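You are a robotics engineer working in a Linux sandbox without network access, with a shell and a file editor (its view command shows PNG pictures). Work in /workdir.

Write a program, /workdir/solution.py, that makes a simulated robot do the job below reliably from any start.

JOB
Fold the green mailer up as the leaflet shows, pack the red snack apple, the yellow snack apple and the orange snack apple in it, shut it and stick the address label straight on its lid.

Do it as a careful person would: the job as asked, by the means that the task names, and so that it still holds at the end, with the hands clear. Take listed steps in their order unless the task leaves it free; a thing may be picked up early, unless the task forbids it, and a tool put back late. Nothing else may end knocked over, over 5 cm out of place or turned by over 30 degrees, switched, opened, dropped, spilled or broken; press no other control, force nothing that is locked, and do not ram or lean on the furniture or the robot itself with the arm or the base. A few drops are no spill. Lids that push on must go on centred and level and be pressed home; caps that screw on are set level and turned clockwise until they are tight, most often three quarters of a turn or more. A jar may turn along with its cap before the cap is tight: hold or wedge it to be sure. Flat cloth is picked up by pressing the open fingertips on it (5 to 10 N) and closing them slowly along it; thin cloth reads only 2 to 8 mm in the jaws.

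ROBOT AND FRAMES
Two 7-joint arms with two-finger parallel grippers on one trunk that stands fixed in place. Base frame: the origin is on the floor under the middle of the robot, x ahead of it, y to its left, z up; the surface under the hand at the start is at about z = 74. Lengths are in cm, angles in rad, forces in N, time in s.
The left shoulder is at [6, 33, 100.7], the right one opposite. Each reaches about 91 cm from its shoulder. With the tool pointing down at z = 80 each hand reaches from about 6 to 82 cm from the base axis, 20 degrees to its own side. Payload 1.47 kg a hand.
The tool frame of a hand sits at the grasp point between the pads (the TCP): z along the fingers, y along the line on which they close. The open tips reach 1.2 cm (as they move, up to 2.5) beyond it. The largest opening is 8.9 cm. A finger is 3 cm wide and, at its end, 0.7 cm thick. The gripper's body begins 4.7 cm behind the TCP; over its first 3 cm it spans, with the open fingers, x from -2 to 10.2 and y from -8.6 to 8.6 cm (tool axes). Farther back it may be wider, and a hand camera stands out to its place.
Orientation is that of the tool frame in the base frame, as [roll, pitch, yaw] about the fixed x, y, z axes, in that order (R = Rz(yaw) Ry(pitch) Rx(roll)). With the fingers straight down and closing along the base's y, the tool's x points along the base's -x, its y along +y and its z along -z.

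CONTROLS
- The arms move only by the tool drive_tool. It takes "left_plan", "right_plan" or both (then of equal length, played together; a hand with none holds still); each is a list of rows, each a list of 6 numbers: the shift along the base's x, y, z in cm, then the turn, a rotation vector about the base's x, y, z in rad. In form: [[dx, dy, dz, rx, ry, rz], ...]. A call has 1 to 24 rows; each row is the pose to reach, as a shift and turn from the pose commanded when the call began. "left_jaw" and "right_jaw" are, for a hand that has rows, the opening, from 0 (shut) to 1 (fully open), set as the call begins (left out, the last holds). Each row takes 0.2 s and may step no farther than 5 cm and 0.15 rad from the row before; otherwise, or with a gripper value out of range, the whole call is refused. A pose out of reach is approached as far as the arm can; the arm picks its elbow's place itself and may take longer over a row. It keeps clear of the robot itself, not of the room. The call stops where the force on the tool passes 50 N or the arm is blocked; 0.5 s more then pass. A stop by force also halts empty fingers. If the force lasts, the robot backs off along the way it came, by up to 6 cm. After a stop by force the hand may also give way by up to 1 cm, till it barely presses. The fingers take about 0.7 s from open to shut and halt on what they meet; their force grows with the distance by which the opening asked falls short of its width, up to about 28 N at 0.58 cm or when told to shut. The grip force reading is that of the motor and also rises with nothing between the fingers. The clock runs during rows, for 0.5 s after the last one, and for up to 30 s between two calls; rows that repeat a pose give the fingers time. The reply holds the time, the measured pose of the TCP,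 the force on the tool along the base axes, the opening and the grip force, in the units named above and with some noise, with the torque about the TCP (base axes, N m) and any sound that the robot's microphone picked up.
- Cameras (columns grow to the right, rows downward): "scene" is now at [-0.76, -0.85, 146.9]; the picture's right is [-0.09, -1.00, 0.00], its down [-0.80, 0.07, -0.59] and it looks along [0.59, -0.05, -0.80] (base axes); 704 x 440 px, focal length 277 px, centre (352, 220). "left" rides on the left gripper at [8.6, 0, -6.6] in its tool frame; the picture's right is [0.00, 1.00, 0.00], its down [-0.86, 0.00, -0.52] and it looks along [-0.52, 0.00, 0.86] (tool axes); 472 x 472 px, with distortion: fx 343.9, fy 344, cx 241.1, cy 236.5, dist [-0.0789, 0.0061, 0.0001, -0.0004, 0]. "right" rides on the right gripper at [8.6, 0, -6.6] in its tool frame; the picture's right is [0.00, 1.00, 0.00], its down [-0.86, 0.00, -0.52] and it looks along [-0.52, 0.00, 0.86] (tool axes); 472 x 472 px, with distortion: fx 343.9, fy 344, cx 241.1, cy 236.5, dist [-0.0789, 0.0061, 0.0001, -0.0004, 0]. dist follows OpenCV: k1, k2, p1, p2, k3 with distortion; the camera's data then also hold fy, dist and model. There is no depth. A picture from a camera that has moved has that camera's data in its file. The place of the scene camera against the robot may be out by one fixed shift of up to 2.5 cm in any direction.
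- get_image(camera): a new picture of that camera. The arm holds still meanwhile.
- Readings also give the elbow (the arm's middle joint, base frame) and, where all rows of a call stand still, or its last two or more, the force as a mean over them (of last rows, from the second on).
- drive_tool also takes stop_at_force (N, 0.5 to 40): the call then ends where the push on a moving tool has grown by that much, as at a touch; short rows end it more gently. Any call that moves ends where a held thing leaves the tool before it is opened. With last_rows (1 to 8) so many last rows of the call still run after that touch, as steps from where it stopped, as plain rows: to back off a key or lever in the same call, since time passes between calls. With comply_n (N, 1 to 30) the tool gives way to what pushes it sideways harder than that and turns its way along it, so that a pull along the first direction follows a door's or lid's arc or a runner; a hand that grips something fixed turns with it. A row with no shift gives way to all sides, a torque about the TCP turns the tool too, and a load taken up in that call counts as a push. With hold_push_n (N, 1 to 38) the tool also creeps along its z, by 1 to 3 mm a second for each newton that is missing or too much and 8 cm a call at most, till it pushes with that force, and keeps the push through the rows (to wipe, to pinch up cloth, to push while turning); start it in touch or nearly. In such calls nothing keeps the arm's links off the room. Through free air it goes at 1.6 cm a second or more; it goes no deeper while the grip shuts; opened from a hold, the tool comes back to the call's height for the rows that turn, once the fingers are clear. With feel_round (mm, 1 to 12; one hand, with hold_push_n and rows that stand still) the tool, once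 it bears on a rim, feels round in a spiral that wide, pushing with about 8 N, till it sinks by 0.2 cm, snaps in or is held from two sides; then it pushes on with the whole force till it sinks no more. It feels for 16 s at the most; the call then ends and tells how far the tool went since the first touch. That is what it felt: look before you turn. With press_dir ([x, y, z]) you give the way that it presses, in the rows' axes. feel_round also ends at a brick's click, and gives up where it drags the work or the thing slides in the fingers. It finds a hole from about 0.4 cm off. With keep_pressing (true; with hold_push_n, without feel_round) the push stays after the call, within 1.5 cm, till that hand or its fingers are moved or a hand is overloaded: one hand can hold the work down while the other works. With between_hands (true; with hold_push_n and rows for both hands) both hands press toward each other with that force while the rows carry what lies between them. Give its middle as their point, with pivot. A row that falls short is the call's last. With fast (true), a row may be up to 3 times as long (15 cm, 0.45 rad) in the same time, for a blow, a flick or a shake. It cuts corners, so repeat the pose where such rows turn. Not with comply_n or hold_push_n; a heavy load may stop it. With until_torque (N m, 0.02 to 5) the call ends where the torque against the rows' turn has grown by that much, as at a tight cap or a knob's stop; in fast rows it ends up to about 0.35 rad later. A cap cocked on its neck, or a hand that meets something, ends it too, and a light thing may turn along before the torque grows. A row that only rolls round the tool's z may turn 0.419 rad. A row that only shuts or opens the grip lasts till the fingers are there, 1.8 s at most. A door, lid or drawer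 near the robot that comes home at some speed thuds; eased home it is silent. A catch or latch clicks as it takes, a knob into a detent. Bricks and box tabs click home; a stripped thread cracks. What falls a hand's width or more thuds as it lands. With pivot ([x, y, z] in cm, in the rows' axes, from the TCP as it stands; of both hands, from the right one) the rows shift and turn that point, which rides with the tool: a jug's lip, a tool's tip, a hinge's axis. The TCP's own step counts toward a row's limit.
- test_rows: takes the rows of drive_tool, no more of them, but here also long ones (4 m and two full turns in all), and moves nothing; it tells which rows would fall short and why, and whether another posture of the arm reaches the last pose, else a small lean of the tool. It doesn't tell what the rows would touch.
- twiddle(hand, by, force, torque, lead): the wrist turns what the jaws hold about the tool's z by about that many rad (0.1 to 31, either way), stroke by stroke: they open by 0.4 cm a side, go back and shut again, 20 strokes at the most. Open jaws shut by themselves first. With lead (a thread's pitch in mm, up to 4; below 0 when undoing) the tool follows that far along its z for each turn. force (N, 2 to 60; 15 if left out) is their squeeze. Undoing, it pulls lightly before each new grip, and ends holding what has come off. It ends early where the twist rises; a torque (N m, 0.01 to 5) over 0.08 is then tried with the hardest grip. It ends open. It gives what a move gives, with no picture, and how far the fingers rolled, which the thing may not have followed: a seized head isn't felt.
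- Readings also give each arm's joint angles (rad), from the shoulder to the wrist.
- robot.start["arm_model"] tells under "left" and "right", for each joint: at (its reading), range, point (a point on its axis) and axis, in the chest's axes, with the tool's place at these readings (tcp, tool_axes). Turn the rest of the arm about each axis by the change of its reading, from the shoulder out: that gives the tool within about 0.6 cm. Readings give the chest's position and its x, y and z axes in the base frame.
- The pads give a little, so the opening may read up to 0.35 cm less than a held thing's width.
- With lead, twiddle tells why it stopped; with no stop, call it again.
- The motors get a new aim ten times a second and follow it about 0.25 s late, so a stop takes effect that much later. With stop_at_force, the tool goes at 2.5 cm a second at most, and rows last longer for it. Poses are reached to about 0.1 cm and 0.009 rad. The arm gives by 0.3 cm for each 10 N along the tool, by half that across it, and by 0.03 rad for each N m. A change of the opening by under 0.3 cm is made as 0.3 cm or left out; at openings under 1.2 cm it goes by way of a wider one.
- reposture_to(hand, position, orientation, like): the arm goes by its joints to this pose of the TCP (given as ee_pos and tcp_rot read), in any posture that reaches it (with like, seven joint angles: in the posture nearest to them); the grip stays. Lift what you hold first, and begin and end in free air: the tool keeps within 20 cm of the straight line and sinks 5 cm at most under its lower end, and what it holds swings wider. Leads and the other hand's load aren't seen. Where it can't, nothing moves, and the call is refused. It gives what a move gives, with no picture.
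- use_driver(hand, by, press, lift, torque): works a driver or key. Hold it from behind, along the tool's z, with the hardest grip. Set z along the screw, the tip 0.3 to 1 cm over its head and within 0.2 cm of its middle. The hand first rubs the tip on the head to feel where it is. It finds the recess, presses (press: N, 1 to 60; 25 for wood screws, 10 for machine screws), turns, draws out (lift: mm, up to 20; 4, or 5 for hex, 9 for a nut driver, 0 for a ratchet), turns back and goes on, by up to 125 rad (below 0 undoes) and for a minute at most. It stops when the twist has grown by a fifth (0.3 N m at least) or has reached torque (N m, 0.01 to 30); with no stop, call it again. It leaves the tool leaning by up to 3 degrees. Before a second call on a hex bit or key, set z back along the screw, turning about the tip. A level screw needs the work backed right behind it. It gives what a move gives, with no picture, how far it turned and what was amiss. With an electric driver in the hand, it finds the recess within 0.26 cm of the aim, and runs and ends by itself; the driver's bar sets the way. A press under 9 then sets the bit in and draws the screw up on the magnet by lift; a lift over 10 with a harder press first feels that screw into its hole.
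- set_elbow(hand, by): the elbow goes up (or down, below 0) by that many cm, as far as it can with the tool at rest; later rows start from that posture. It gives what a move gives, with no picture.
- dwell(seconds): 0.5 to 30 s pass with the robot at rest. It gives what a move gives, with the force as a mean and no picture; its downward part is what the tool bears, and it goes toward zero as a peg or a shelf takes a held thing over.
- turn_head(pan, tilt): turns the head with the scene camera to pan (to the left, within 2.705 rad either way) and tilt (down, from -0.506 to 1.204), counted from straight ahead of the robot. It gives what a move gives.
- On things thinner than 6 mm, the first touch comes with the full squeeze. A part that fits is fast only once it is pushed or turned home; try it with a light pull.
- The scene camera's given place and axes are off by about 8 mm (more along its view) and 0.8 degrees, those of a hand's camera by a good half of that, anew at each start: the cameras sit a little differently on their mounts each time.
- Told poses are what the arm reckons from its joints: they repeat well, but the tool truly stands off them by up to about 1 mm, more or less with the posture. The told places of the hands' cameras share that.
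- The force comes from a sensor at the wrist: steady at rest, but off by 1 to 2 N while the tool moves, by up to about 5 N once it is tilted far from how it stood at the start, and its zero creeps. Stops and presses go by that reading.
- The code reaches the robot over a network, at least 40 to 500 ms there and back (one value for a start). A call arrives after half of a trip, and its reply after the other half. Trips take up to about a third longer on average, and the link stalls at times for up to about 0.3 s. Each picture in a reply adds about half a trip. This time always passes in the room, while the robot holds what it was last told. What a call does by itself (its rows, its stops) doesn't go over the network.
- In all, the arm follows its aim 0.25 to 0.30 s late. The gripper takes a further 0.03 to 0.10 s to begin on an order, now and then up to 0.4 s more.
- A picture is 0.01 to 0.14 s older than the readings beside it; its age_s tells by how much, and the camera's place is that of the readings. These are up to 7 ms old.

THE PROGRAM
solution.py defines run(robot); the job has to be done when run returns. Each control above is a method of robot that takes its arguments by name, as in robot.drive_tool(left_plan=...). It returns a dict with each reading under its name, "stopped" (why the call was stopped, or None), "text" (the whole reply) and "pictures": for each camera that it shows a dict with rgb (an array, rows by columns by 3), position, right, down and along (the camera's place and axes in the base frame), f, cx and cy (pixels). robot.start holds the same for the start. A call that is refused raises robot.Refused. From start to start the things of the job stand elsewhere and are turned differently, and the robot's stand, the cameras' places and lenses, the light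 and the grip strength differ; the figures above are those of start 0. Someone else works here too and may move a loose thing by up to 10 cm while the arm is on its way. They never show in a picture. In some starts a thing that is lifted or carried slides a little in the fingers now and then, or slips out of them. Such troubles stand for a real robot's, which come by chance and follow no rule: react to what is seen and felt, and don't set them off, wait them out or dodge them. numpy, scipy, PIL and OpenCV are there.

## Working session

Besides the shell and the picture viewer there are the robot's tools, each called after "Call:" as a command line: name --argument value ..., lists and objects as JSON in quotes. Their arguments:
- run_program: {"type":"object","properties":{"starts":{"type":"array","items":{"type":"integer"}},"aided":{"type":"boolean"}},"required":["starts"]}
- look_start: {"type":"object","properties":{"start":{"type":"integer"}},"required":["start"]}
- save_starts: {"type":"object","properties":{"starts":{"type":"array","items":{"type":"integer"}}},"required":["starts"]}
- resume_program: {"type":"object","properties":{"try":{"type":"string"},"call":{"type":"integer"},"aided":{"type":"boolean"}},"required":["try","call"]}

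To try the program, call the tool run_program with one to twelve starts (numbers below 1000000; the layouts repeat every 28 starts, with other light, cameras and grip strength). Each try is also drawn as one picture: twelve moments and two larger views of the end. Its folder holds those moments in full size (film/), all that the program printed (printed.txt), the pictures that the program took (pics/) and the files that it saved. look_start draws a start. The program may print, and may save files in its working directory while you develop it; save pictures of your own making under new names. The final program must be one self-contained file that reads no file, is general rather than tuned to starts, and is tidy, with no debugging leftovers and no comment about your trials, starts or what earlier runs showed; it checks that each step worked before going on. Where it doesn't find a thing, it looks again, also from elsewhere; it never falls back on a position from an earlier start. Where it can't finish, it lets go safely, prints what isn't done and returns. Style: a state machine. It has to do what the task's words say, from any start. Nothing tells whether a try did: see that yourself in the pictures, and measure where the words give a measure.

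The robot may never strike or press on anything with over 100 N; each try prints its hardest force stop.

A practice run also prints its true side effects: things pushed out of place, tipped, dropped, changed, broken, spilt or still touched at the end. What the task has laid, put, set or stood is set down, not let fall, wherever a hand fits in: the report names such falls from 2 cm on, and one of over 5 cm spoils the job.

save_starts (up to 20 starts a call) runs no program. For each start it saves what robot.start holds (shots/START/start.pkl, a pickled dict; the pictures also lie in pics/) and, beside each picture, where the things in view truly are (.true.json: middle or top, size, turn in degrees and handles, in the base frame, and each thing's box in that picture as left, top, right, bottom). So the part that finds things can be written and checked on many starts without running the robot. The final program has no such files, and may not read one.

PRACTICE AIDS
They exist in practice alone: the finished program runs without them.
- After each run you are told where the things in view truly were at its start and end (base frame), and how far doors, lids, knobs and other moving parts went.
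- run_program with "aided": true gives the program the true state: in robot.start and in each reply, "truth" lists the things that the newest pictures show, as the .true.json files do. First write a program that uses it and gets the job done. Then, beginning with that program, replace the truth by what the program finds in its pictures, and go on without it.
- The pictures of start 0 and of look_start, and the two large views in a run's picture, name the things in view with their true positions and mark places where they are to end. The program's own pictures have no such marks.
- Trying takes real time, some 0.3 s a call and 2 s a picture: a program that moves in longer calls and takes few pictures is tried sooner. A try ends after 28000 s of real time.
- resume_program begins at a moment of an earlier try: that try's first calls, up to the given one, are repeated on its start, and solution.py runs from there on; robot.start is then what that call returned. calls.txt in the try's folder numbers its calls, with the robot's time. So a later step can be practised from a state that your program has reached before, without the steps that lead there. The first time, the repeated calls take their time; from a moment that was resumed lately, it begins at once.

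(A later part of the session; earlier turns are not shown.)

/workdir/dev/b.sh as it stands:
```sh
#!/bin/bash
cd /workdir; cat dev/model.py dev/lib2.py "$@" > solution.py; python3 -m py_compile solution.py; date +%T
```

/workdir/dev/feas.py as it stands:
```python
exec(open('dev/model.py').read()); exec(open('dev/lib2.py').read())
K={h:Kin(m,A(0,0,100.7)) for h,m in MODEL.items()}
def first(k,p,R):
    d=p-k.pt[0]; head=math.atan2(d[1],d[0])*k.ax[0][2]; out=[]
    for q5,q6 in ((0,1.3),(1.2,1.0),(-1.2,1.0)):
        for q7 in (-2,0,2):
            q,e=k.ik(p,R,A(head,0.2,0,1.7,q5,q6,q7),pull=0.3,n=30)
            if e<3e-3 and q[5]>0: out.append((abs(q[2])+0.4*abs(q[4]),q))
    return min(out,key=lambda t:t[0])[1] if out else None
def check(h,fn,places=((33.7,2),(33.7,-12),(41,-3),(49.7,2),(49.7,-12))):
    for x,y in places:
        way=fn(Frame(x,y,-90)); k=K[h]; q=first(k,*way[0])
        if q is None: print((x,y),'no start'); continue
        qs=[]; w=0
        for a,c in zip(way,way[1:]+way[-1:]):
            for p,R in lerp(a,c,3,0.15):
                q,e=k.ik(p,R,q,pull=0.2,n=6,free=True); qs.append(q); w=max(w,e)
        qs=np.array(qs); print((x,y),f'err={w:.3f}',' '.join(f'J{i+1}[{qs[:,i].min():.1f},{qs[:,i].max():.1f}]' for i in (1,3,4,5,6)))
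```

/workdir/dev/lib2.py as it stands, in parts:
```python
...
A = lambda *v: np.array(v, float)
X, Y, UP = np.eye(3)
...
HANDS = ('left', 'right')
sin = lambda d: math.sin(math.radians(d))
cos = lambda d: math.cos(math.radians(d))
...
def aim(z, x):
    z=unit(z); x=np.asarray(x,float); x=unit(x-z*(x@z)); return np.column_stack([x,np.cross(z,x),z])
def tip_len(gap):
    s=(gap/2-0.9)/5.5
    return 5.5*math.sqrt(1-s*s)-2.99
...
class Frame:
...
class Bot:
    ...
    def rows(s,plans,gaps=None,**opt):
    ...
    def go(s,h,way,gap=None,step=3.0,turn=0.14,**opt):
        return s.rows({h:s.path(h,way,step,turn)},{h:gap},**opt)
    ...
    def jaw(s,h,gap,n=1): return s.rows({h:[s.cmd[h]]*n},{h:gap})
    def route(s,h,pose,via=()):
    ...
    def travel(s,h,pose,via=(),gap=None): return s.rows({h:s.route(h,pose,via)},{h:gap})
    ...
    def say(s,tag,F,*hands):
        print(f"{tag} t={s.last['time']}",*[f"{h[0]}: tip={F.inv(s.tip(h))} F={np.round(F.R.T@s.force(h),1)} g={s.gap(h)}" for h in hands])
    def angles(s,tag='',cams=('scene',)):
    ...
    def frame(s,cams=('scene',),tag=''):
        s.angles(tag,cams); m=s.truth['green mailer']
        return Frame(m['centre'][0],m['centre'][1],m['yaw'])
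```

View /workdir/runs/020_start7/film.png

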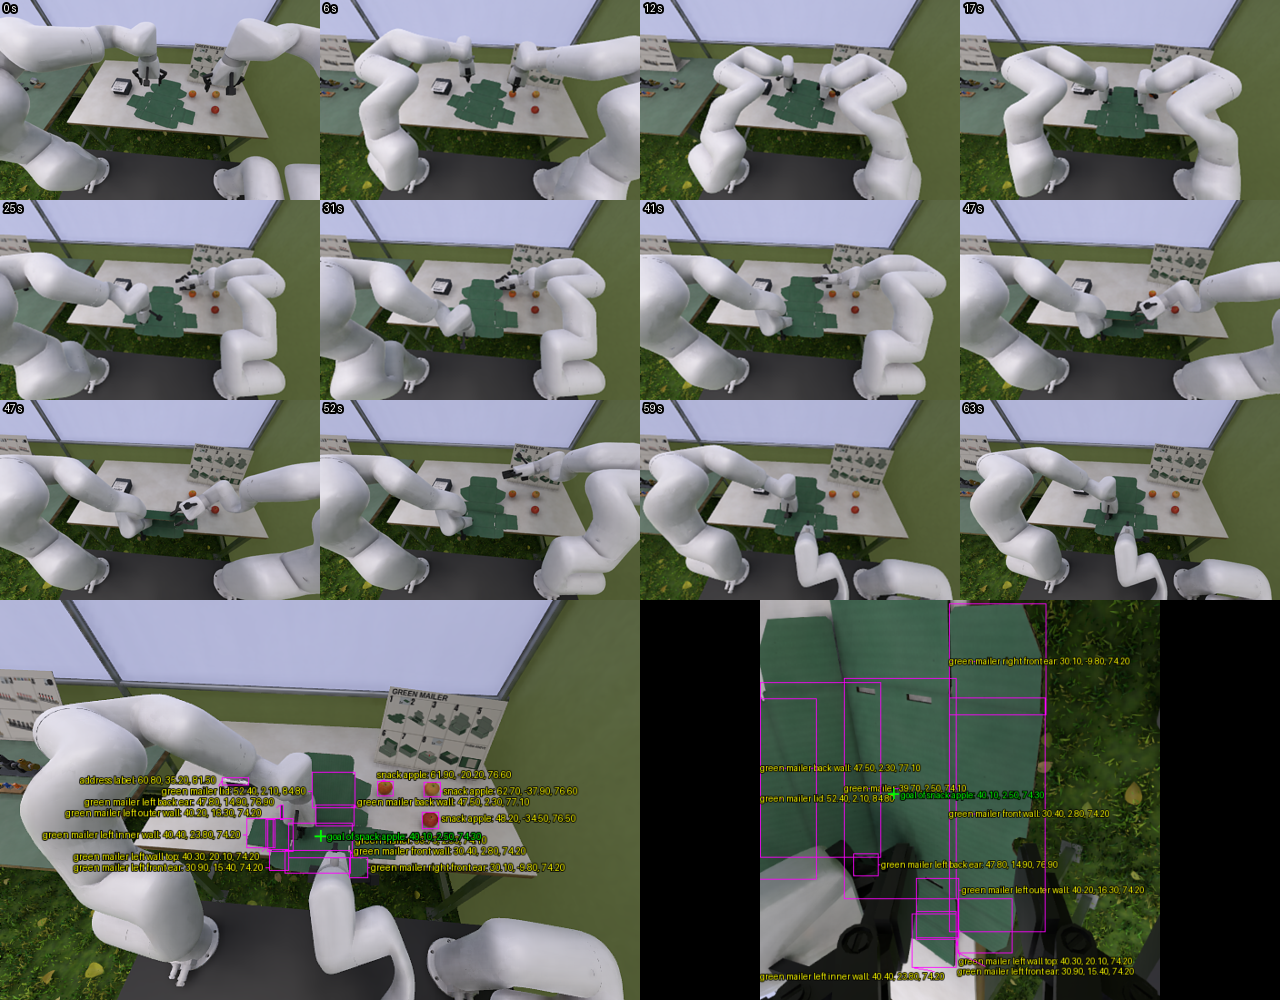

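```bash
cd /workdir
cat > dev/col.py <<'E'
exec(open('dev/feas.py').read())
import cv2
from scipy.spatial import cKDTree
def boxpts(lo,hi,d=0.5):
    g=[np.linspace(a,b,max(2,int((b-a)/d)+2)) for a,b in zip(lo,hi)]
    P=np.stack(np.meshgrid(*g),-1).reshape(-1,3); on=((P==lo)|(P==hi)).any(1); return P[on]
def prism(poly,hx,d=0.4):
    poly=np.array(poly,float); out=[]
    for a,b in zip(poly,np.roll(poly,-1,0)):
        for t in np.linspace(0,1,int(np.linalg.norm(b-a)/d)+2):
            for x in np.linspace(-hx,hx,7): out.append((x,*(a+(b-a)*t)))
    return np.array(out)
def cyl(r,z0,z1):
    return np.array([(r*math.cos(a),r*math.sin(a),z) for a in np.linspace(0,6.28,40) for z in np.arange(z0,z1+.1,0.7)])
def hand(gap):
    t=tip_len(gap); g=gap/2; H={}
    for s,n in ((1,'+'),(-1,'-')):
        m=A(1,s,1)
        H['tip'+n]=prism([(g,t),(g+.7,t),(g+1.0,t-2.5),(g,t-2.5)],1.5)*m
        H['fin'+n]=prism([(g,t-2.6),(g+1.0,t-2.6),(g+2.2,t-4.3),(g+3.7,t-5.8),(g+3.7,t-6.9),(g+.4,t-5.2),(g,t-4)],1.6)*m
        H['knu'+n]=prism([(g+3.8,t-5.9),(max(g+4.1,5.5),-7),(max(g+2.5,5.5),-9),(4,-10.2),(1.3,-7.6),(g+.4,t-5)],1.9)*m
    H['body']=np.r_[boxpts((-2,-4.2,-10),(2,4.2,-5.2)),cyl(3.9,-15,-8.5)]
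    H['cam']=np.r_[boxpts((6.5,-2.3,-10),(10.2,2.3,-4.7)),boxpts((3,-2,-15),(8,2,-10))]
    H['wrist']=cyl(4.6,-30,-15)
    return H
def panels(a):
    g=lambda k:a.get(k,0); P={}
    def add(n,o,u,v,poly): P[n]=(o,u,v,np.array(poly,np.float32))
    R=lambda x,y0,y1:[(-x,y0),(x,y0),(x,y1),(-x,y1)]
    EAR=[(0,.2),(5.5,.4),(5.5,5),(3.1,6.4),(0,6.6)]
    add('base',A(0,0,.15),X,Y,R(10.33,-5.9,5.9))
    for n,s in (('front',-1),('back',1)):
        t=g(n); o=A(0,s*5.9,.15); d=A(0,s*cos(t),sin(t)); nn=A(0,-s*sin(t),cos(t)); add(n,o,X,d,R(10,0,6.9))
        for m,k in (('L',-1),('R',1)):
            e=g(m+n[0]); add(m+n[0]+'ear',o+k*10*X,k*X*cos(e)+nn*sin(e),d,EAR)
    o=o+6.88*d; t+=g('lid'); d=A(0,cos(t),sin(t)); nn=A(0,-sin(t),cos(t)); add('lid',o,X,d,R(9.2,0,11.49))
    for m,k in (('L',-1),('R',1)):
        e=g(m+'w'); add(m+'wing',o+k*9.2*X,k*X*cos(e)+nn*sin(e),d,[(0,.2),(2.3,.8),(4.5,2.4),(6,4.9),(6,8.7),(0,10.8)])
    o=o+11.49*d; t+=g('tuck'); add('tuck',o,X,A(0,cos(t),sin(t)),R(8.7,0,6.33))
    for m,k in (('L',-1),('R',1)):
        o=A(k*10.33,0,.15); t=0
        for n,l,w in (('1',6.9,5.95),('2',.68,5.6),('3',6.85,5.5)):
            t+=g(m+n); d=A(k*cos(t),0,sin(t)); add(m+n,o,Y,d,R(w,0,l)); o=o+l*d
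    return P
def pdist(pan,Q):
    o,u,v,poly=pan; n=np.cross(u,v); L=(Q-o)@np.column_stack([u,v,n]); p=L[:,:2]
    a=poly; b=np.roll(poly,-1,0); e=b-a; w=p[:,None]-a; t=np.clip((w*e).sum(-1)/(e*e).sum(-1),0,1)
    d=np.linalg.norm(w-t[...,None]*e,axis=-1).min(1); cr=e[:,0]*w[...,1]-e[:,1]*w[...,0]
    d[(cr>=0).all(1)|(cr<=0).all(1)]=0
    return np.hypot(d,L[:,2])-.15
F0=Frame(0,0,0,0)
def placed(pose,gap): return {k:v@pose[1].T+pose[0] for k,v in hand(gap).items()}
def clear(pose,gap,ang,lim=0.8,other=None,edge=-99):
    H=placed(pose,gap); P=panels(ang); out=[]
    for k,Q in H.items():
        for n,pan in P.items():
            d=pdist(pan,Q).min()
            if d<lim: out.append(f'{k}/{n}:{d:.1f}')
        m=Q[:,1]>edge
        if m.any() and Q[m,2].min()<lim: out.append(f'{k}/table:{Q[m,2].min():.1f}')
    if other:
        d=cKDTree(np.vstack(list(placed(*other).values()))).query(np.vstack(list(H.values())))[0].min(); out.append(f'hands:{d:.1f}')
    return ' '.join(out)
def draw(hands,ang,s=9):
    ims=[]
    for U,V in ((X,UP),(Y,UP),(X,Y)):
        im=np.full((380,480,3),255,np.uint8); f=lambda Q:np.c_[240+s*Q@U,(330 if V is UP else 230)-s*Q@V].astype(np.int32)
        for (pose,gap),c in zip(hands,((200,80,0),(0,0,200))):
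            for p in f(np.vstack(list(placed(pose,gap).values()))): cv2.circle(im,tuple(p),0,c)
        for o,u,v,poly in panels(ang).values(): cv2.polylines(im,[f(o+poly[:,:1]*u+poly[:,1:]*v)],True,(0,130,0),1)
        ims.append(im)
    return np.hstack(ims)
E
cat > dev/t1.py <<'E'
exec(open('dev/col.py').read())
def Q(F,th,tilt=15):
    z=A(0,sin(tilt),-cos(tilt)); R=aim(z,Y); s=np.interp(th,(0,40),(3.2,1.5))
    d=A(0,-cos(th),sin(th)); n=A(0,-sin(th),-cos(th)); o=A(7,-5.9,0.15)+0.15*n
    c=o+6.9*d+s*z if th<90-tilt else o+(6.9-s)*d
    return F.pose(c-1.5*R[:,0],z,Y)
hold=F0.pose((-7,2,.3),(0.2,0,-1),-X)
for th in (0,20,40,60,80,100,122): print(th,clear(Q(F0,th),0,dict(front=th,back=58),other=(hold,0),edge=-7.2))
print(clear(hold,0,dict(front=122,back=58)))
check('right',lambda F:[Q(F,t) for t in range(0,123,20)])
check('left',lambda F:[F.pose((-7,2,.3),(0.2,0,-1),-X)])
check('left',lambda F:[F.pose((-7,2,.3),(0.2,0,-1),Y)])
E
python3 dev/t1.py
```

```text
0 tip+/front:0.7 fin+/front:-0.1 tip-/front:0.7 fin-/front:-0.1 hands:11.6
20 tip+/front:-0.1 fin+/front:-0.0 tip-/front:-0.1 fin-/front:-0.0 hands:11.7
40 tip+/front:0.0 tip-/front:0.0 hands:11.4
60 tip+/front:0.0 tip-/front:0.0 hands:10.9
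80 tip+/front:-0.0 tip-/front:-0.0 hands:10.6
100 tip+/front:-0.0 tip-/front:-0.0 hands:10.0
122 tip+/front:0.0 tip-/front:0.0 hands:9.3
tip+/base:-0.1 tip+/table:0.0 tip-/base:-0.1 tip-/table:0.0 fin-/front:0.4 fin-/Lfear:0.6 knu-/front:0.1 knu-/Lfear:0.4
(33.7, 2) err=0.000 J2[-0.2,0.0] J4[2.7,2.8] J5[-1.0,-0.5] J6[0.3,0.5] J7[1.4,2.0]
(33.7, -12) err=0.480 J2[-1.0,-0.4] J4[3.1,3.1] J5[-1.2,-0.6] J6[0.2,0.7] J7[1.1,1.8]
(41, -3) err=0.000 J2[-0.2,0.0] J4[2.7,2.9] J5[-1.2,-0.5] J6[0.2,0.4] J7[1.2,1.9]
(49.7, 2) err=0.000 J2[0.1,0.2] J4[2.4,2.6] J5[-0.9,-0.4] J6[0.2,0.4] J7[1.0,1.6]
(49.7, -12) err=0.000 J2[-0.2,0.1] J4[2.7,2.9] J5[-1.4,-0.4] J6[0.1,0.3] J7[0.7,1.6]
(33.7, 2) err=0.000 J2[0.1,0.1] J4[2.7,2.7] J5[0.5,0.5] J6[0.3,0.3] J7[1.7,1.7]
(33.7, -12) err=0.000 J2[0.3,0.3] J4[2.3,2.3] J5[0.4,0.4] J6[0.3,0.3] J7[2.1,2.1]
(41, -3) err=0.000 J2[0.3,0.3] J4[2.3,2.3] J5[0.4,0.4] J6[0.4,0.4] J7[1.8,1.8]
(49.7, 2) err=0.000 J2[0.4,0.4] J4[2.1,2.1] J5[0.4,0.4] J6[0.5,0.5] J7[1.7,1.7]
(49.7, -12) err=0.000 J2[0.6,0.6] J4[1.8,1.8] J5[0.3,0.3] J6[0.6,0.6] J7[2.0,2.0]
(33.7, 2) err=0.000 J2[0.1,0.1] J4[2.7,2.7] J5[0.5,0.5] J6[0.3,0.3] J7[0.2,0.2]
(33.7, -12) err=0.000 J2[0.3,0.3] J4[2.3,2.3] J5[0.4,0.4] J6[0.3,0.3] J7[0.6,0.6]
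(41, -3) err=0.000 J2[0.3,0.3] J4[2.3,2.3] J5[0.4,0.4] J6[0.4,0.4] J7[0.3,0.3]
(49.7, 2) err=0.000 J2[0.4,0.4] J4[2.1,2.1] J5[0.4,0.4] J6[0.5,0.5] J7[0.1,0.1]
(49.7, -12) err=0.000 J2[0.6,0.6] J4[1.8,1.8] J5[0.3,0.3] J6[0.6,0.6] J7[0.4,0.4]
```

```bash
cd /workdir
cat > dev/ops2.py <<'E'
SIDE={'left':-1,'right':1}
OTHER={'left':'right','right':'left'}
def corner(F,point,z,x):
    R=aim(z,x); return F.pose(np.asarray(point,float)+1.45*np.sign(R[2,0])*R[:,0]*min(1,abs(R[2,0])*10),z,x)
def ramp(F,th,x=6,tilt=15):
    z=A(0,sin(tilt),-cos(tilt)); R=aim(z,Y); s=np.interp(th,(0,40),(3.2,1.5))
    d=A(0,-cos(th),sin(th)); n=A(0,-sin(th),-cos(th)); o=A(x,-5.9,0.15)+0.15*n
    c=o+6.9*d+s*z if th<90-tilt else o+(6.9-s)*d
    return F.pose(c-1.5*R[:,0],z,Y)
def moved(F,pose,d): return pose[0]+F.d(d),pose[1]
def pinch(F,k,t=80,x=5.0,v=4.4):
    d=A(0,-cos(t),sin(t)); p,R=F.pose(A(k*x,-5.9,0.15)+v*d,-d,k*X); return p,R
def ear(F,k,s,t,psi,out=0.0,back=0.0):
    d=A(0,s*cos(t),sin(t)); n=A(0,-s*sin(t),cos(t)); tilt=62 if s>0 else 30
    e=k*X*cos(psi)+n*sin(psi); m=k*X*sin(psi)-n*cos(psi)
    z=-k*X*sin(tilt)-d*cos(tilt); R=aim(z,n); r=np.interp(psi,(0,90),(2.6,3.6))
    h=1.5*abs(R[:,0]@m)+0.7*abs(R[:,1]@m)
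    return F.pose(A(k*10,s*5.9,0.15)+3.6*d+r*e+(0.15+h+out)*m-back*z,z,n)
E
cat > dev/t1.py <<'E'
exec(open('dev/col.py').read()); exec(open('dev/ops2.py').read())
ims=[]
for s,t,n in ((-1,80,'Rf'),(1,58,'Rb')):
    for psi in (0,30,60,90,120):
        ang={'front':80,'back':58,'Rf':67,n:psi}
        print(n,psi,clear(ear(F0,1,s,t,psi),0,ang,other=(pinch(F0,-1),0.3),lim=1.2))
print(clear(pinch(F0,-1),0.3,dict(front=80,back=58,Lf=67,Lb=67)))
cv2.imwrite('dev/a.png',np.vstack([draw([(ear(F0,1,1,58,p),0),(pinch(F0,-1),.3)],dict(front=80,back=58,Rf=67,Rb=p)) for p in (0,120)]))
pl=((46,2),(46,-12),(52,2),(52,-12))
for h,k in SIDE.items():
    for s,t in ((-1,80),(1,58)):
        print(h,s); check(h,lambda F:[ear(F,k,s,t,p) for p in (0,60,120)],pl)
check('right',lambda F:[pinch(F,1)])
E
python3 dev/t1.py
```

```text
Rf 0 tip+/Rfear:0.0 fin+/Rfear:-0.1 tip-/Rfear:0.0 fin-/Rfear:-0.1 hands:13.7
Rf 30 tip+/Rfear:0.3 fin+/Rfear:0.9 tip-/Rfear:0.0 fin-/Rfear:0.6 hands:14.5
Rf 60 tip+/Rfear:0.5 tip-/Rfear:-0.0 fin-/Rfear:1.2 hands:14.0
Rf 90 tip+/Rfear:0.6 tip-/Rfear:0.0 fin-/Rfear:1.0 hands:11.9
Rf 120 tip+/Rfear:0.5 tip-/Rfear:0.0 fin-/Rfear:0.8 hands:10.7
Rb 0 tip+/Rbear:-0.0 fin+/Rbear:-0.1 tip-/Rbear:-0.0 tip-/table:1.0 fin-/Rbear:-0.1 fin-/table:1.0 knu-/table:0.8 body/table:1.2 hands:20.9
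Rb 30 tip+/Rbear:0.0 fin+/Rbear:1.1 tip-/Rbear:0.2 hands:20.3
Rb 60 tip+/Rbear:-0.0 tip-/Rbear:0.3 hands:18.5
Rb 90 tip+/Rbear:0.0 tip-/Rbear:0.3 hands:15.9
Rb 120 tip+/Rbear:0.0 tip-/Rbear:0.3 hands:14.8
tip+/front:-0.0 fin+/front:0.0 tip-/front:-0.0 fin-/front:0.0
left -1
(46, 2) err=0.000 J2[-0.0,0.1] J4[2.6,2.7] J5[1.3,1.4] J6[0.4,0.4] J7[-0.9,-0.8]
(46, -12) err=0.000 J2[0.2,0.3] J4[2.3,2.5] J5[1.4,1.5] J6[0.3,0.3] J7[-0.7,-0.6]
(52, 2) err=0.000 J2[0.1,0.2] J4[2.4,2.5] J5[1.2,1.2] J6[0.5,0.5] J7[-0.9,-0.7]
(52, -12) err=0.000 J2[0.3,0.4] J4[2.2,2.3] J5[1.2,1.3] J6[0.3,0.3] J7[-0.6,-0.5]
left 1
(46, 2) err=0.000 J2[0.7,0.8] J4[1.8,1.9] J5[1.1,1.1] J6[1.4,1.4] J7[2.7,2.7]
(46, -12) err=0.000 J2[0.7,0.8] J4[1.8,1.9] J5[1.3,1.3] J6[1.2,1.3] J7[2.8,2.8]
(52, 2) err=0.000 J2[0.8,0.9] J4[1.5,1.7] J5[1.0,1.1] J6[1.4,1.5] J7[2.8,2.9]
(52, -12) err=0.000 J2[0.8,0.9] J4[1.5,1.6] J5[1.2,1.3] J6[1.3,1.3] J7[2.9,2.9]
right -1
(46, 2) err=0.000 J2[0.0,0.1] J4[2.5,2.7] J5[1.4,1.4] J6[0.4,0.4] J7[-0.9,-0.8]
(46, -12) err=0.000 J2[-0.1,-0.0] J4[2.6,2.8] J5[1.1,1.1] J6[0.6,0.6] J7[-1.0,-0.9]
(52, 2) err=0.000 J2[0.1,0.2] J4[2.3,2.5] J5[1.2,1.3] J6[0.4,0.4] J7[-0.8,-0.7]
(52, -12) err=0.000 J2[0.1,0.2] J4[2.4,2.6] J5[1.0,1.1] J6[0.6,0.6] J7[-1.0,-0.9]
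right 1
(46, 2) err=0.000 J2[0.7,0.8] J4[1.8,1.9] J5[1.1,1.2] J6[1.3,1.4] J7[2.7,2.8]
(46, -12) err=0.000 J2[0.7,0.8] J4[1.7,1.9] J5[0.9,0.9] J6[1.5,1.5] J7[2.7,2.7]
(52, 2) err=0.000 J2[0.8,0.9] J4[1.5,1.7] J5[1.1,1.1] J6[1.4,1.4] J7[2.9,2.9]
(52, -12) err=0.000 J2[0.8,1.0] J4[1.4,1.6] J5[0.9,0.9] J6[1.5,1.6] J7[2.8,2.8]
(33.7, 2) err=0.000 J2[-0.1,-0.1] J4[2.7,2.7] J5[-0.3,-0.3] J6[0.5,0.5] J7[2.9,2.9]
(33.7, -12) err=0.000 J2[-0.5,-0.5] J4[3.1,3.1] J5[-0.3,-0.3] J6[0.5,0.5] J7[2.5,2.5]
(41, -3) err=0.000 J2[-0.1,-0.1] J4[2.7,2.7] J5[-0.3,-0.3] J6[0.4,0.4] J7[2.6,2.6]
(49.7, 2) err=0.000 J2[0.2,0.2] J4[2.3,2.3] J5[-0.2,-0.2] J6[0.5,0.5] J7[2.5,2.5]
(49.7, -12) err=0.000 J2[-0.0,-0.0] J4[2.6,2.6] J5[-0.2,-0.2] J6[0.4,0.4] J7[2.2,2.2]
```

View /workdir/dev/a.png

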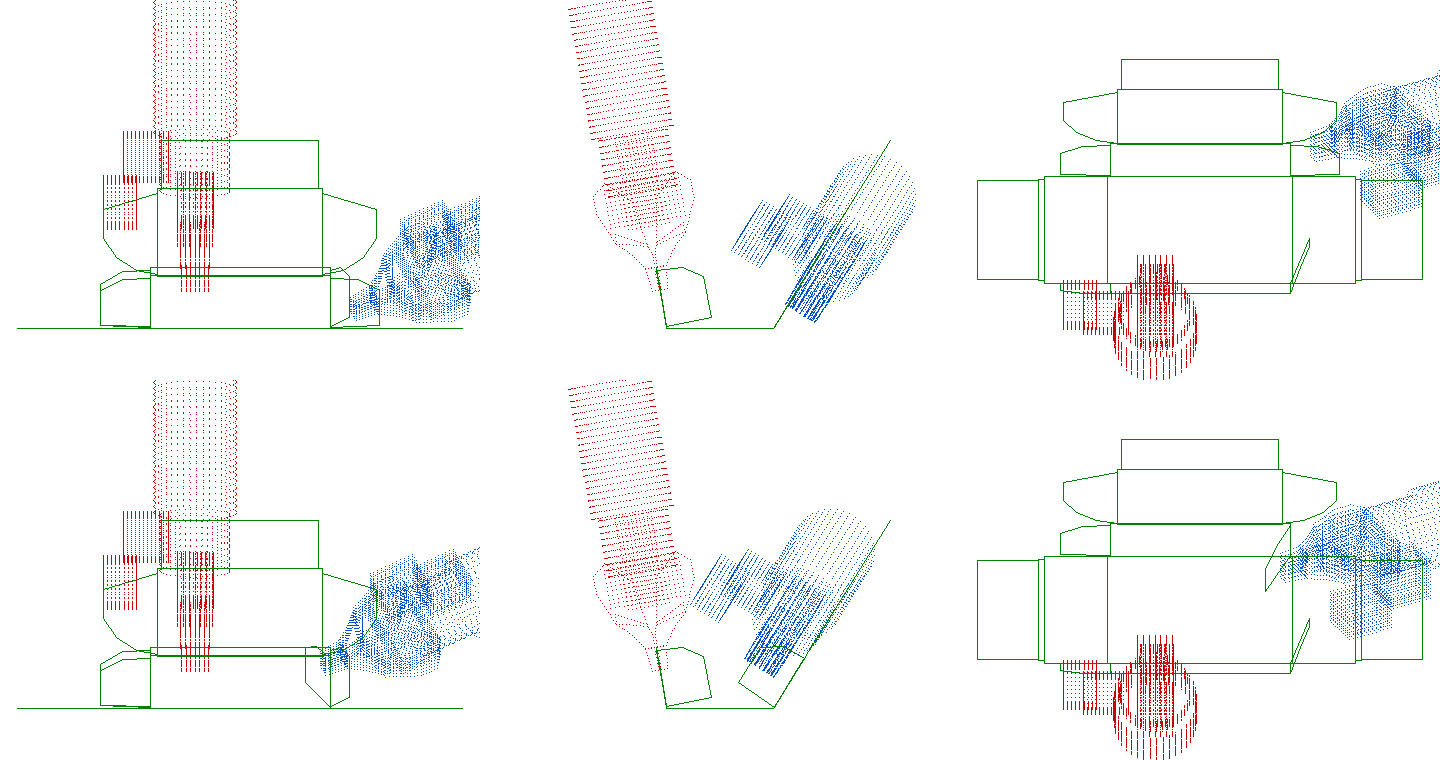

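```bash
cd /workdir; python3 - <<'E'
s=open('dev/ops2.py').read()
s=s[:s.index('def ear(')]+'''def ear(F,k,s,t,psi,out=0.0,back=0.0):
    d=A(0,s*cos(t),sin(t)); n=A(0,-s*sin(t),cos(t)); tilt=62
    e=k*X*cos(psi)+n*sin(psi); m=k*X*sin(psi)-n*cos(psi)
    z=A(-k*sin(tilt),0,-cos(tilt)); R=aim(z,UP); r=np.interp(psi,(0,90),(2.6,3.6))
    h=1.5*abs(R[:,0]@m)+0.7*abs(R[:,1]@m)
    return F.pose(A(k*10,s*5.9,0.15)+3.6*d+r*e+(0.15+h+out)*m-back*z,z,UP)
'''
open('dev/ops2.py','w').write(s)
E
cat > dev/t1.py <<'E'
exec(open('dev/col.py').read()); exec(open('dev/ops2.py').read())
for s,t,n in ((-1,80,'Rf'),(1,58,'Rb')):
    for psi,o,bk in ((0,1.5,5),(0,1.5,0),(0,0,0),(30,0,0),(60,0,0),(90,0,0),(120,0,0)):
        ang={'front':80,'back':58,'Rf':67,n:psi}
        print(n,psi,o,bk,clear(ear(F0,1,s,t,psi,o,bk),0,ang,other=(pinch(F0,-1),0.3),lim=1.2))
pl=((46,2),(46,-12),(52,2),(52,-12))
for h,k in SIDE.items():
    for s,t in ((-1,80),(1,58)):
        print(h,s); check(h,lambda F:[ear(F,k,s,t,p) for p in (0,60,120)],pl)
E
python3 dev/t1.py
```

```text
Rf 0 1.5 5 hands:19.3
Rf 0 1.5 0 tip+/Rfear:1.0 fin+/Rfear:0.5 hands:15.2
Rf 0 0 0 tip+/Rfear:-0.1 fin+/Rfear:-0.1 tip-/Rfear:0.5 fin-/Rfear:0.5 hands:15.2
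Rf 30 0 0 tip+/Rfear:0.0 fin+/Rfear:0.9 tip-/Rfear:0.6 hands:15.8
Rf 60 0 0 tip+/Rfear:-0.0 tip-/Rfear:0.3 hands:15.4
Rf 90 0 0 tip+/Rfear:0.0 tip-/Rfear:0.0 hands:13.8
Rf 120 0 0 tip+/Rfear:0.3 tip-/Rfear:-0.0 hands:12.1
Rb 0 1.5 5 hands:24.3
Rb 0 1.5 0 tip+/table:0.3 tip-/Rbear:0.6 tip-/table:0.3 fin-/Rbear:-0.1 cam/Rwing:0.3 hands:20.4
Rb 0 0 0 tip+/Rbear:-0.0 tip+/table:1.1 fin+/Rbear:-0.1 tip-/Rbear:-0.1 tip-/table:1.1 fin-/Rbear:-0.1 hands:19.7
Rb 30 0 0 tip+/Rbear:0.5 fin+/Rbear:1.1 tip-/Rbear:0.0 fin-/Rbear:0.3 hands:19.8
Rb 60 0 0 tip+/Rbear:0.3 tip-/Rbear:-0.0 hands:18.5
Rb 90 0 0 tip+/Rbear:0.0 tip-/Rbear:0.0 hands:16.1
Rb 120 0 0 tip+/Rbear:0.0 tip-/Rbear:0.3 hands:14.5
left -1
(46, 2) err=0.000 J2[0.3,0.3] J4[2.4,2.5] J5[1.3,1.4] J6[1.1,1.1] J7[-2.8,-2.7]
(46, -12) err=0.000 J2[0.3,0.4] J4[2.3,2.5] J5[1.7,1.8] J6[1.0,1.0] J7[-2.8,-2.7]
(52, 2) err=0.000 J2[0.4,0.5] J4[2.2,2.3] J5[1.3,1.4] J6[1.1,1.2] J7[-2.7,-2.6]
(52, -12) err=0.000 J2[0.5,0.5] J4[2.1,2.3] J5[1.6,1.6] J6[1.0,1.0] J7[-2.7,-2.6]
left 1
(46, 2) err=0.000 J2[0.5,0.6] J4[2.1,2.2] J5[1.3,1.3] J6[1.1,1.2] J7[-2.6,-2.6]
(46, -12) err=0.000 J2[0.5,0.6] J4[2.0,2.1] J5[1.5,1.6] J6[1.0,1.0] J7[-2.6,-2.5]
(52, 2) err=0.000 J2[0.6,0.7] J4[1.8,2.0] J5[1.2,1.3] J6[1.1,1.2] J7[-2.5,-2.5]
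(52, -12) err=0.000 J2[0.7,0.7] J4[1.8,1.9] J5[1.4,1.5] J6[1.0,1.1] J7[-2.5,-2.4]
right -1
(46, 2) err=0.000 J2[0.3,0.3] J4[2.4,2.5] J5[1.4,1.5] J6[1.1,1.1] J7[-2.8,-2.7]
(46, -12) err=0.000 J2[0.3,0.4] J4[2.4,2.4] J5[1.1,1.1] J6[1.2,1.2] J7[-2.8,-2.7]
(52, 2) err=0.000 J2[0.4,0.5] J4[2.2,2.3] J5[1.4,1.5] J6[1.1,1.1] J7[-2.7,-2.6]
(52, -12) err=0.000 J2[0.5,0.5] J4[2.2,2.3] J5[1.1,1.1] J6[1.2,1.3] J7[-2.7,-2.7]
right 1
(46, 2) err=0.000 J2[0.5,0.6] J4[2.1,2.2] J5[1.3,1.4] J6[1.1,1.1] J7[-2.6,-2.6]
(46, -12) err=0.000 J2[0.5,0.6] J4[2.0,2.1] J5[1.1,1.1] J6[1.2,1.3] J7[-2.6,-2.6]
(52, 2) err=0.000 J2[0.6,0.7] J4[1.8,1.9] J5[1.3,1.4] J6[1.1,1.2] J7[-2.5,-2.5]
(52, -12) err=0.000 J2[0.6,0.8] J4[1.7,1.9] J5[1.1,1.1] J6[1.3,1.3] J7[-2.5,-2.5]
```

```bash
cd /workdir; sed -i 's/tilt=62$/tilt=68/; s/+3.6\*d+r\*e/+4.2*d+r*e/' dev/ops2.py
cat >> dev/ops2.py <<'E'
def hold(b,h,F,point,z,x,depth=0.7):
    b.go(h,[corner(F,A(*point,1.0),z,x)])
    b.go(h,[corner(F,A(*point,0.3-depth),z,x)],step=0.4)
def push_ears(b,h,F,walls=((-1,80),(1,58))):
    k=SIDE[h]
    for s,t in walls:
        b.travel(h,moved(F,ear(F,k,s,t,0,1.0,6),(0,0,3)))
        b.go(h,[ear(F,k,s,t,0,1.0,6),ear(F,k,s,t,0,1.0)])
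        b.go(h,[ear(F,k,s,t,p) for p in range(0,91,10)]); b.say('ear90',F,*HANDS)
        b.go(h,[ear(F,k,s,t,p) for p in (100,110,120,120,120)]); b.say('ear120',F,*HANDS); b.angles('',(h,))
        b.go(h,[ear(F,k,s,t,90),ear(F,k,s,t,70,0,7)])
E
cat > dev/r.py <<'E'
def run(robot):
    b=Bot(robot)
    F=Frame(39.7,2.5,-92)
    b.go('left',[corner(F,(-8,-3,2),(0.15,0.6,-0.79),-Y)])
    zl=(0.2,0,-1)
    b.rows({'left':b.route('left',corner(F,(-7,2,3),zl,-X)),'right':b.route('right',F.pose((16,0,22),-UP,Y))},{'right':0})
    hold(b,'left',F,(-7,2),zl,-X)
    b.go('right',[moved(F,ramp(F,0),(0,-1.5,12)),moved(F,ramp(F,0),(0,-1.5,0)),ramp(F,0)])
    b.go('right',[ramp(F,t) for t in range(4,123,6)]+[ramp(F,123)]*3); b.say('123',F,*HANDS); b.angles('',('right',))
    b.last=robot.dwell(seconds=10); b.say('123 later',F,'right')
    for t in (110,100,90,80,70,60):
        b.go('right',[ramp(F,t)]*4); b.say(str(t),F,'right')
    b.angles('rest',('right',))
    b.go('right',[moved(F,ramp(F,55),(0,0,8))])
    b.go('left',[corner(F,(-7,2,12),zl,-X)])
    F=b.frame(('scene',),'front')
    b.travel('right',moved(F,pinch(F,1),(0,-1,8)),gap=6)
    b.go('right',[pinch(F,1)]); b.jaw('right',0); b.say('pinch',F,'right')
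    G=Frame(48,0,-90)
    b.go('right',[pinch(G,1)],step=1.5); b.say('moved',G,'right'); F=b.frame(('right','scene'),'moved')
    push_ears(b,'left',F)
    b.angles('',('scene',))
E
dev/b.sh dev/ops2.py dev/r.py
```

```text
08:58:06
```

Call:
resume_program --try "runs/020_start7" --call 27 --aided true

```text
start 7: the program ran to its end; ended at 131 s after 38 calls; force stops 0; side effects: none; picture: runs/021_start7/film.png
truly, at the start (base frame, cm): green mailer middle [48.4, 3.6, 74.1], turned -105.0 degrees; snack apple middle [48.2, -34.5, 76.5], turned -3.0 degrees; green mailer inside top [48.8, 3.5, 74.3], turned -105.0 degrees; snack apple middle [62.7, -37.9, 76.6], turned -105.0 degrees; snack apple middle [61.9, -20.2, 76.6], turned -143.0 degrees; address label middle [60.8, 35.2, 81.5], turned -94.0 degrees; green mailer front wall middle [39.4, 6.0, 74.1], turned to 0.0 degrees (shut 90.0, open 0.0); green mailer left front ear middle [42.8, 18.2, 74.1], turned to -0.0 degrees (shut 90.0, open 0.0); green mailer left outer wall middle [52.0, 16.9, 74.1], turned to -0.0 degrees (shut 90.0, open 0.0); green mailer back wall middle [57.4, 1.1, 74.1], turned to -0.0 degrees (shut 90.0, open 0.0); green mailer left wall top middle [53.0, 20.5, 74.1], turned to 0.0 degrees (shut 90.0, open 0.0); green mailer left back ear middle [60.6, 13.3, 74.1], turned to 0.0 degrees (shut 90.0, open 0.0); green mailer right inner wall middle [42.8, -17.0, 74.1], turned to 0.0 degrees (shut 90.0, open 0.0); green mailer right front ear middle [36.2, -6.2, 74.1], turned to -0.0 degrees (shut 90.0, open 0.0); green mailer left inner wall middle [54.0, 24.1, 74.1], turned to 0.0 degrees (shut 90.0, open 0.0); green mailer right outer wall middle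 [44.8, -9.7, 74.1], turned to -0.0 degrees (shut 90.0, open 0.0)
truly, at the end (base frame, cm): green mailer middle [37.4, -1.6, 74.1], turned -76.0 degrees; snack apple middle [48.2, -34.5, 76.5], turned -3.0 degrees; green mailer inside top [37.8, -1.5, 74.3], turned -76.0 degrees; snack apple middle [61.9, -20.2, 76.6], turned -143.0 degrees; address label middle [60.8, 35.2, 81.5], turned -94.0 degrees; green mailer back wall middle [45.0, 0.3, 77.0], turned to 55.0 degrees (shut 90.0, open 0.0); green mailer right back ear middle [48.1, -11.9, 76.9], turned to 0.1 degrees (shut 90.0, open 0.0); green mailer left lid wing middle [47.2, 13.0, 84.5], turned to 0.1 degrees (shut 90.0, open 0.0); green mailer lid middle [50.1, 1.6, 84.5], turned to 0.2 degrees (shut 90.0, open 0.0); green mailer right outer wall middle [40.8, -15.0, 74.2], turned to 0.3 degrees (shut 90.0, open 0.0); green mailer left back ear middle [41.7, 12.5, 76.9], turned to 1.4 degrees (shut 90.0, open 0.0); green mailer right lid wing middle [53.0, -9.8, 84.5], turned to 0.1 degrees (shut 90.0, open 0.0); green mailer front wall middle [28.3, -4.0, 74.2], turned to 0.0 degrees (shut 90.0, open 0.0); green mailer right wall top middle [41.7, -18.7, 74.2], turned to 0.2 degrees (shut 90.0, open 0.0); green mailer right front ear middle [31.6, -16.2, 74.2], turned to 0.5 degrees (shut 90.0, open 0.0); green mailer left inner wall middle [32.1, 19.0, 74.2], turned to -0.2 degrees (shut 90.0, open 0.0)
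truly, parts that move: green mailer front wall turns from 90 (shut) to 0 (open) degrees: 0 at the start, -3.7 to 1.2 on the way, 0 at the end; green mailer left front ear turns from 90 (shut) to 0 (open) degrees: -0 at the start, -0 to 0.1 on the way, 0.1 at the end; green mailer left outer wall turns from 90 (shut) to 0 (open) degrees: -0 at the start, -0 to 0.3 on the way, 0.2 at the end; green mailer back wall turns from 90 (shut) to 0 (open) degrees: -0 at the start, -0.6 to 121.7 on the way, 55 at the end; green mailer left wall top turns from 90 (shut) to 0 (open) degrees: 0 at the start, -0.3 to 0 on the way, -0.2 at the end; green mailer left back ear turns from 90 (shut) to 0 (open) degrees: 0 at the start, 0 to 1.4 on the way, 1.4 at the end; green mailer right inner wall turns from 90 (shut) to 0 (open) degrees: 0 at the start, 0 to 0.1 on the way, 0.1 at the end; green mailer right front ear turns from 90 (shut) to 0 (open) degrees: -0 at the start, -0 to 0.6 on the way, 0.5 at the end
123 t=72.9 l: tip=[-5.56  2.44  0.5 ] F=[-1.7 -6.  32.8] g=0.0 r: tip=[ 5.95 -4.56  4.37] F=[-0.3  0.1  0. ] g=0.0
ANG  M=(40.5, 2.2, 74.1, -90.0, 0) back=55.1
123 later t=84.0 r: tip=[ 5.95 -4.56  4.37] F=[-0.2 -0.2  0. ] g=0.0
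110 t=85.5 r: tip=[ 5.98 -5.7   4.97] F=[-0.5  0.2 -0.2] g=0.0
100 t=87.1 r: tip=[ 6.01 -6.56  5.16] F=[-0.1  0.1 -0.2] g=0.0
90 t=88.7 r: tip=[ 6.01 -7.45  5.22] F=[-0.4  0.1  0.1] g=0.0
80 t=90.3 r: tip=[ 6.02 -8.46  5.14] F=[-0.6 -0.  -0.1] g=0.0
70 t=91.9 r: tip=[ 6.04 -9.46  4.82] F=[0.  0.  0.1] g=0.0
60 t=93.5 r: tip=[  6.04 -10.51   4.27] F=[-0.2 -0.   0.1] g=0.0
ANG rest M=(40.5, 2.2, 74.1, -90.0, 0) back=55.1
ANG front M=(40.4, 2.2, 74.1, -89.0, 0) back=54.9 tuck flap=1.4
pinch t=105.2 r: tip=[ 5.   -6.64  4.46] F=[-0.1  0.1  0. ] g=0.0
moved t=107.3 r: tip=[ 4.96 -6.68  4.51] F=[ 0.1 -0.5  0.2] g=0.0
ANG moved M=(40.4, 2.2, 74.1, -89.0, 0) back=54.9
ear90 t=117.6 l: tip=[-10.88  -3.21   4.02] F=[ 1.2 -0.3 -0.6] g=0.0 r: tip=[7.18 0.81 4.5 ] F=[-0.3  0.  -0.2] g=0.0
ear120 t=119.3 l: tip=[-9.14 -3.27  3.97] F=[ 1.5 -0.3 -0.3] g=0.0 r: tip=[7.19 0.8  4.5 ] F=[-0.2 -0.2  0. ] g=0.0
ANG  M=(40.4, 2.2, 74.1, -89.0, 0) back=54.9
ear90 t=127.0 l: tip=[-10.94   4.96   4.64] F=[ 0.7 -0.7 -1.2] g=0.0 r: tip=[7.18 0.81 4.51] F=[-0.3 -0.1 -0.1] g=0.0
ear120 t=128.8 l: tip=[-8.84  5.12  4.53] F=[ 1.  -0.4 -0.6] g=0.0 r: tip=[7.19 0.8  4.5 ] F=[-0.3  0.  -0.1] g=0.0
ANG  M=(37.4, -1.6, 74.1, -76.0, 0) L back ear=1.4 back=55.0
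ANG  M=(37.4, -1.6, 74.1, -76.0, 0) back=55.0 L back ear=1.4
```

View /workdir/runs/021_start7/film.png

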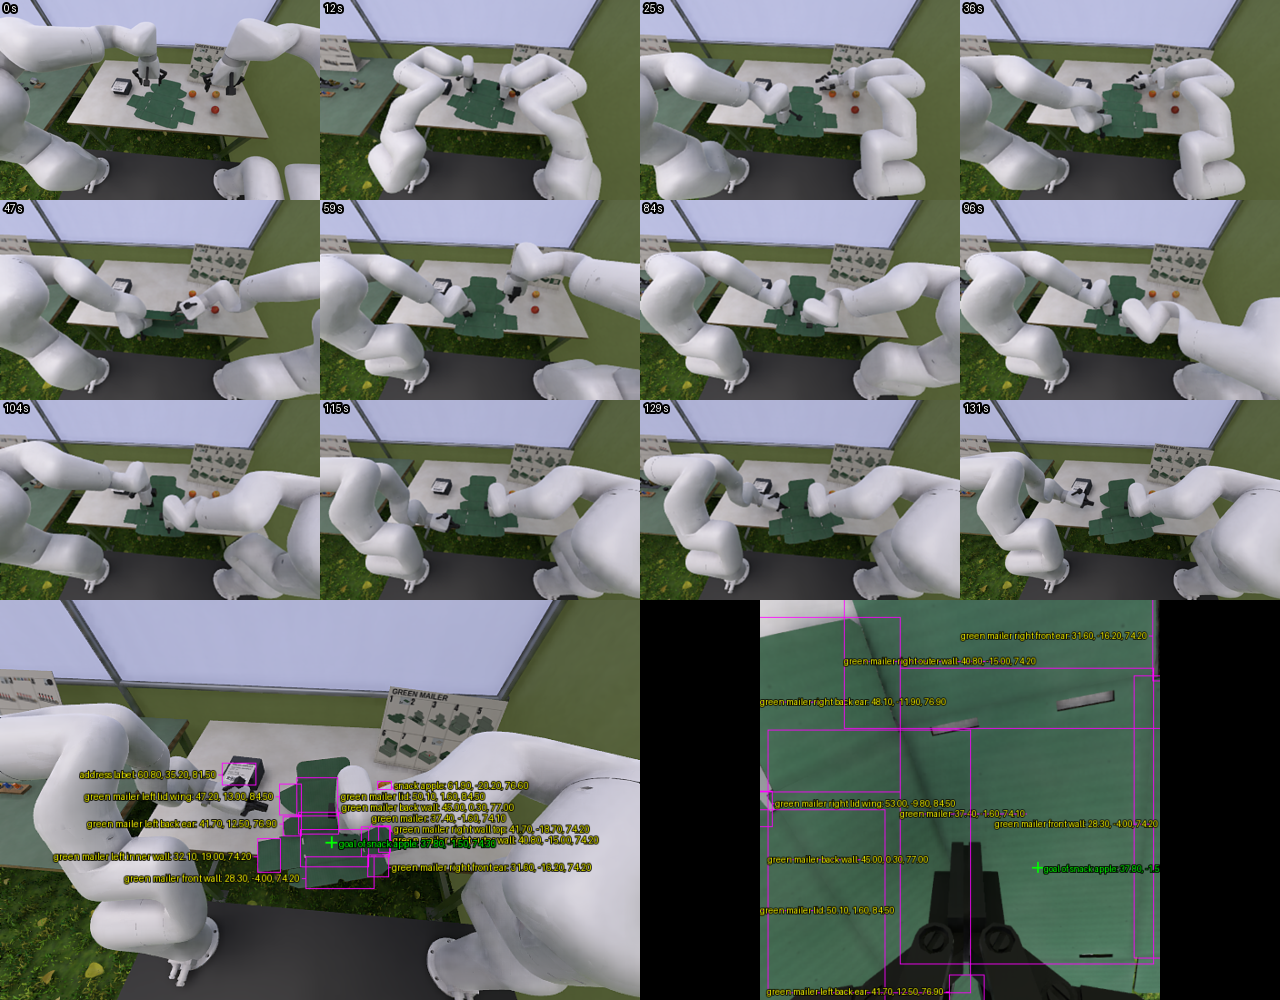

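```bash
cd /workdir; python3 - <<'E'
s=open('dev/ops2.py').read()
a=s.index('def ramp('); c=s.index('def moved(')
s=s[:a]+'''def ramp(F,c,x=6,tilt=15):
    z=A(0,sin(tilt),-cos(tilt)); return F.pose(A(x,*c)-1.5*aim(z,Y)[:,0],z,Y)
def arc(th,r=5.4): return -5.9-r*cos(th)-0.15*sin(th),0.15+r*sin(th)-0.15*cos(th)
'''+s[c:]
a=s.index('def hold('); c=s.index('def push_ears(')
s=s[:a]+'''def hold(b,h,F,point,z,x,force=12):
    b.go(h,[corner(F,A(*point,0.7),z,x)])
    b.rows({h:[b.cmd[h]]*8},hold_push_n=force,press_dir=[0,0,-1],keep_pressing=True)
'''+s[c:]
open('dev/ops2.py','w').write(s)
s=open('dev/r.py').read()
a=s.index("    b.go('right',[moved(F,ramp(F,0)"); c=s.index("    b.go('left',[corner(F,(-7,2,12)")
s=s[:a]+'''    b.say('held',F,'left'); F=b.frame(('right',),'held')
    b.go('right',[ramp(F,(-13.5,10)),ramp(F,(-13.5,-3)),ramp(F,(-12.55,-3))])
    b.go('right',[ramp(F,c) for c in [(-11.4,0.6),(-10,3)]+[arc(t) for t in range(55,124,6)]+[arc(123)]*3],step=0.7); b.say('123',F,*HANDS); d=b.angles('',('right',))
    if d.get('front',0)<60: return
    b.last=robot.dwell(seconds=10); b.say('123 later',F,'right')
    for t in (110,100,90,80,70,60):
        b.go('right',[ramp(F,arc(t))]*4); b.say(str(t),F,'right')
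    b.angles('rest',('right',))
    b.go('right',[moved(F,ramp(F,arc(55)),(0,0,8))])
'''+s[c:]
open('dev/r.py','w').write(s)
E
dev/b.sh dev/ops2.py dev/r.py
```

```text
09:04:13
```

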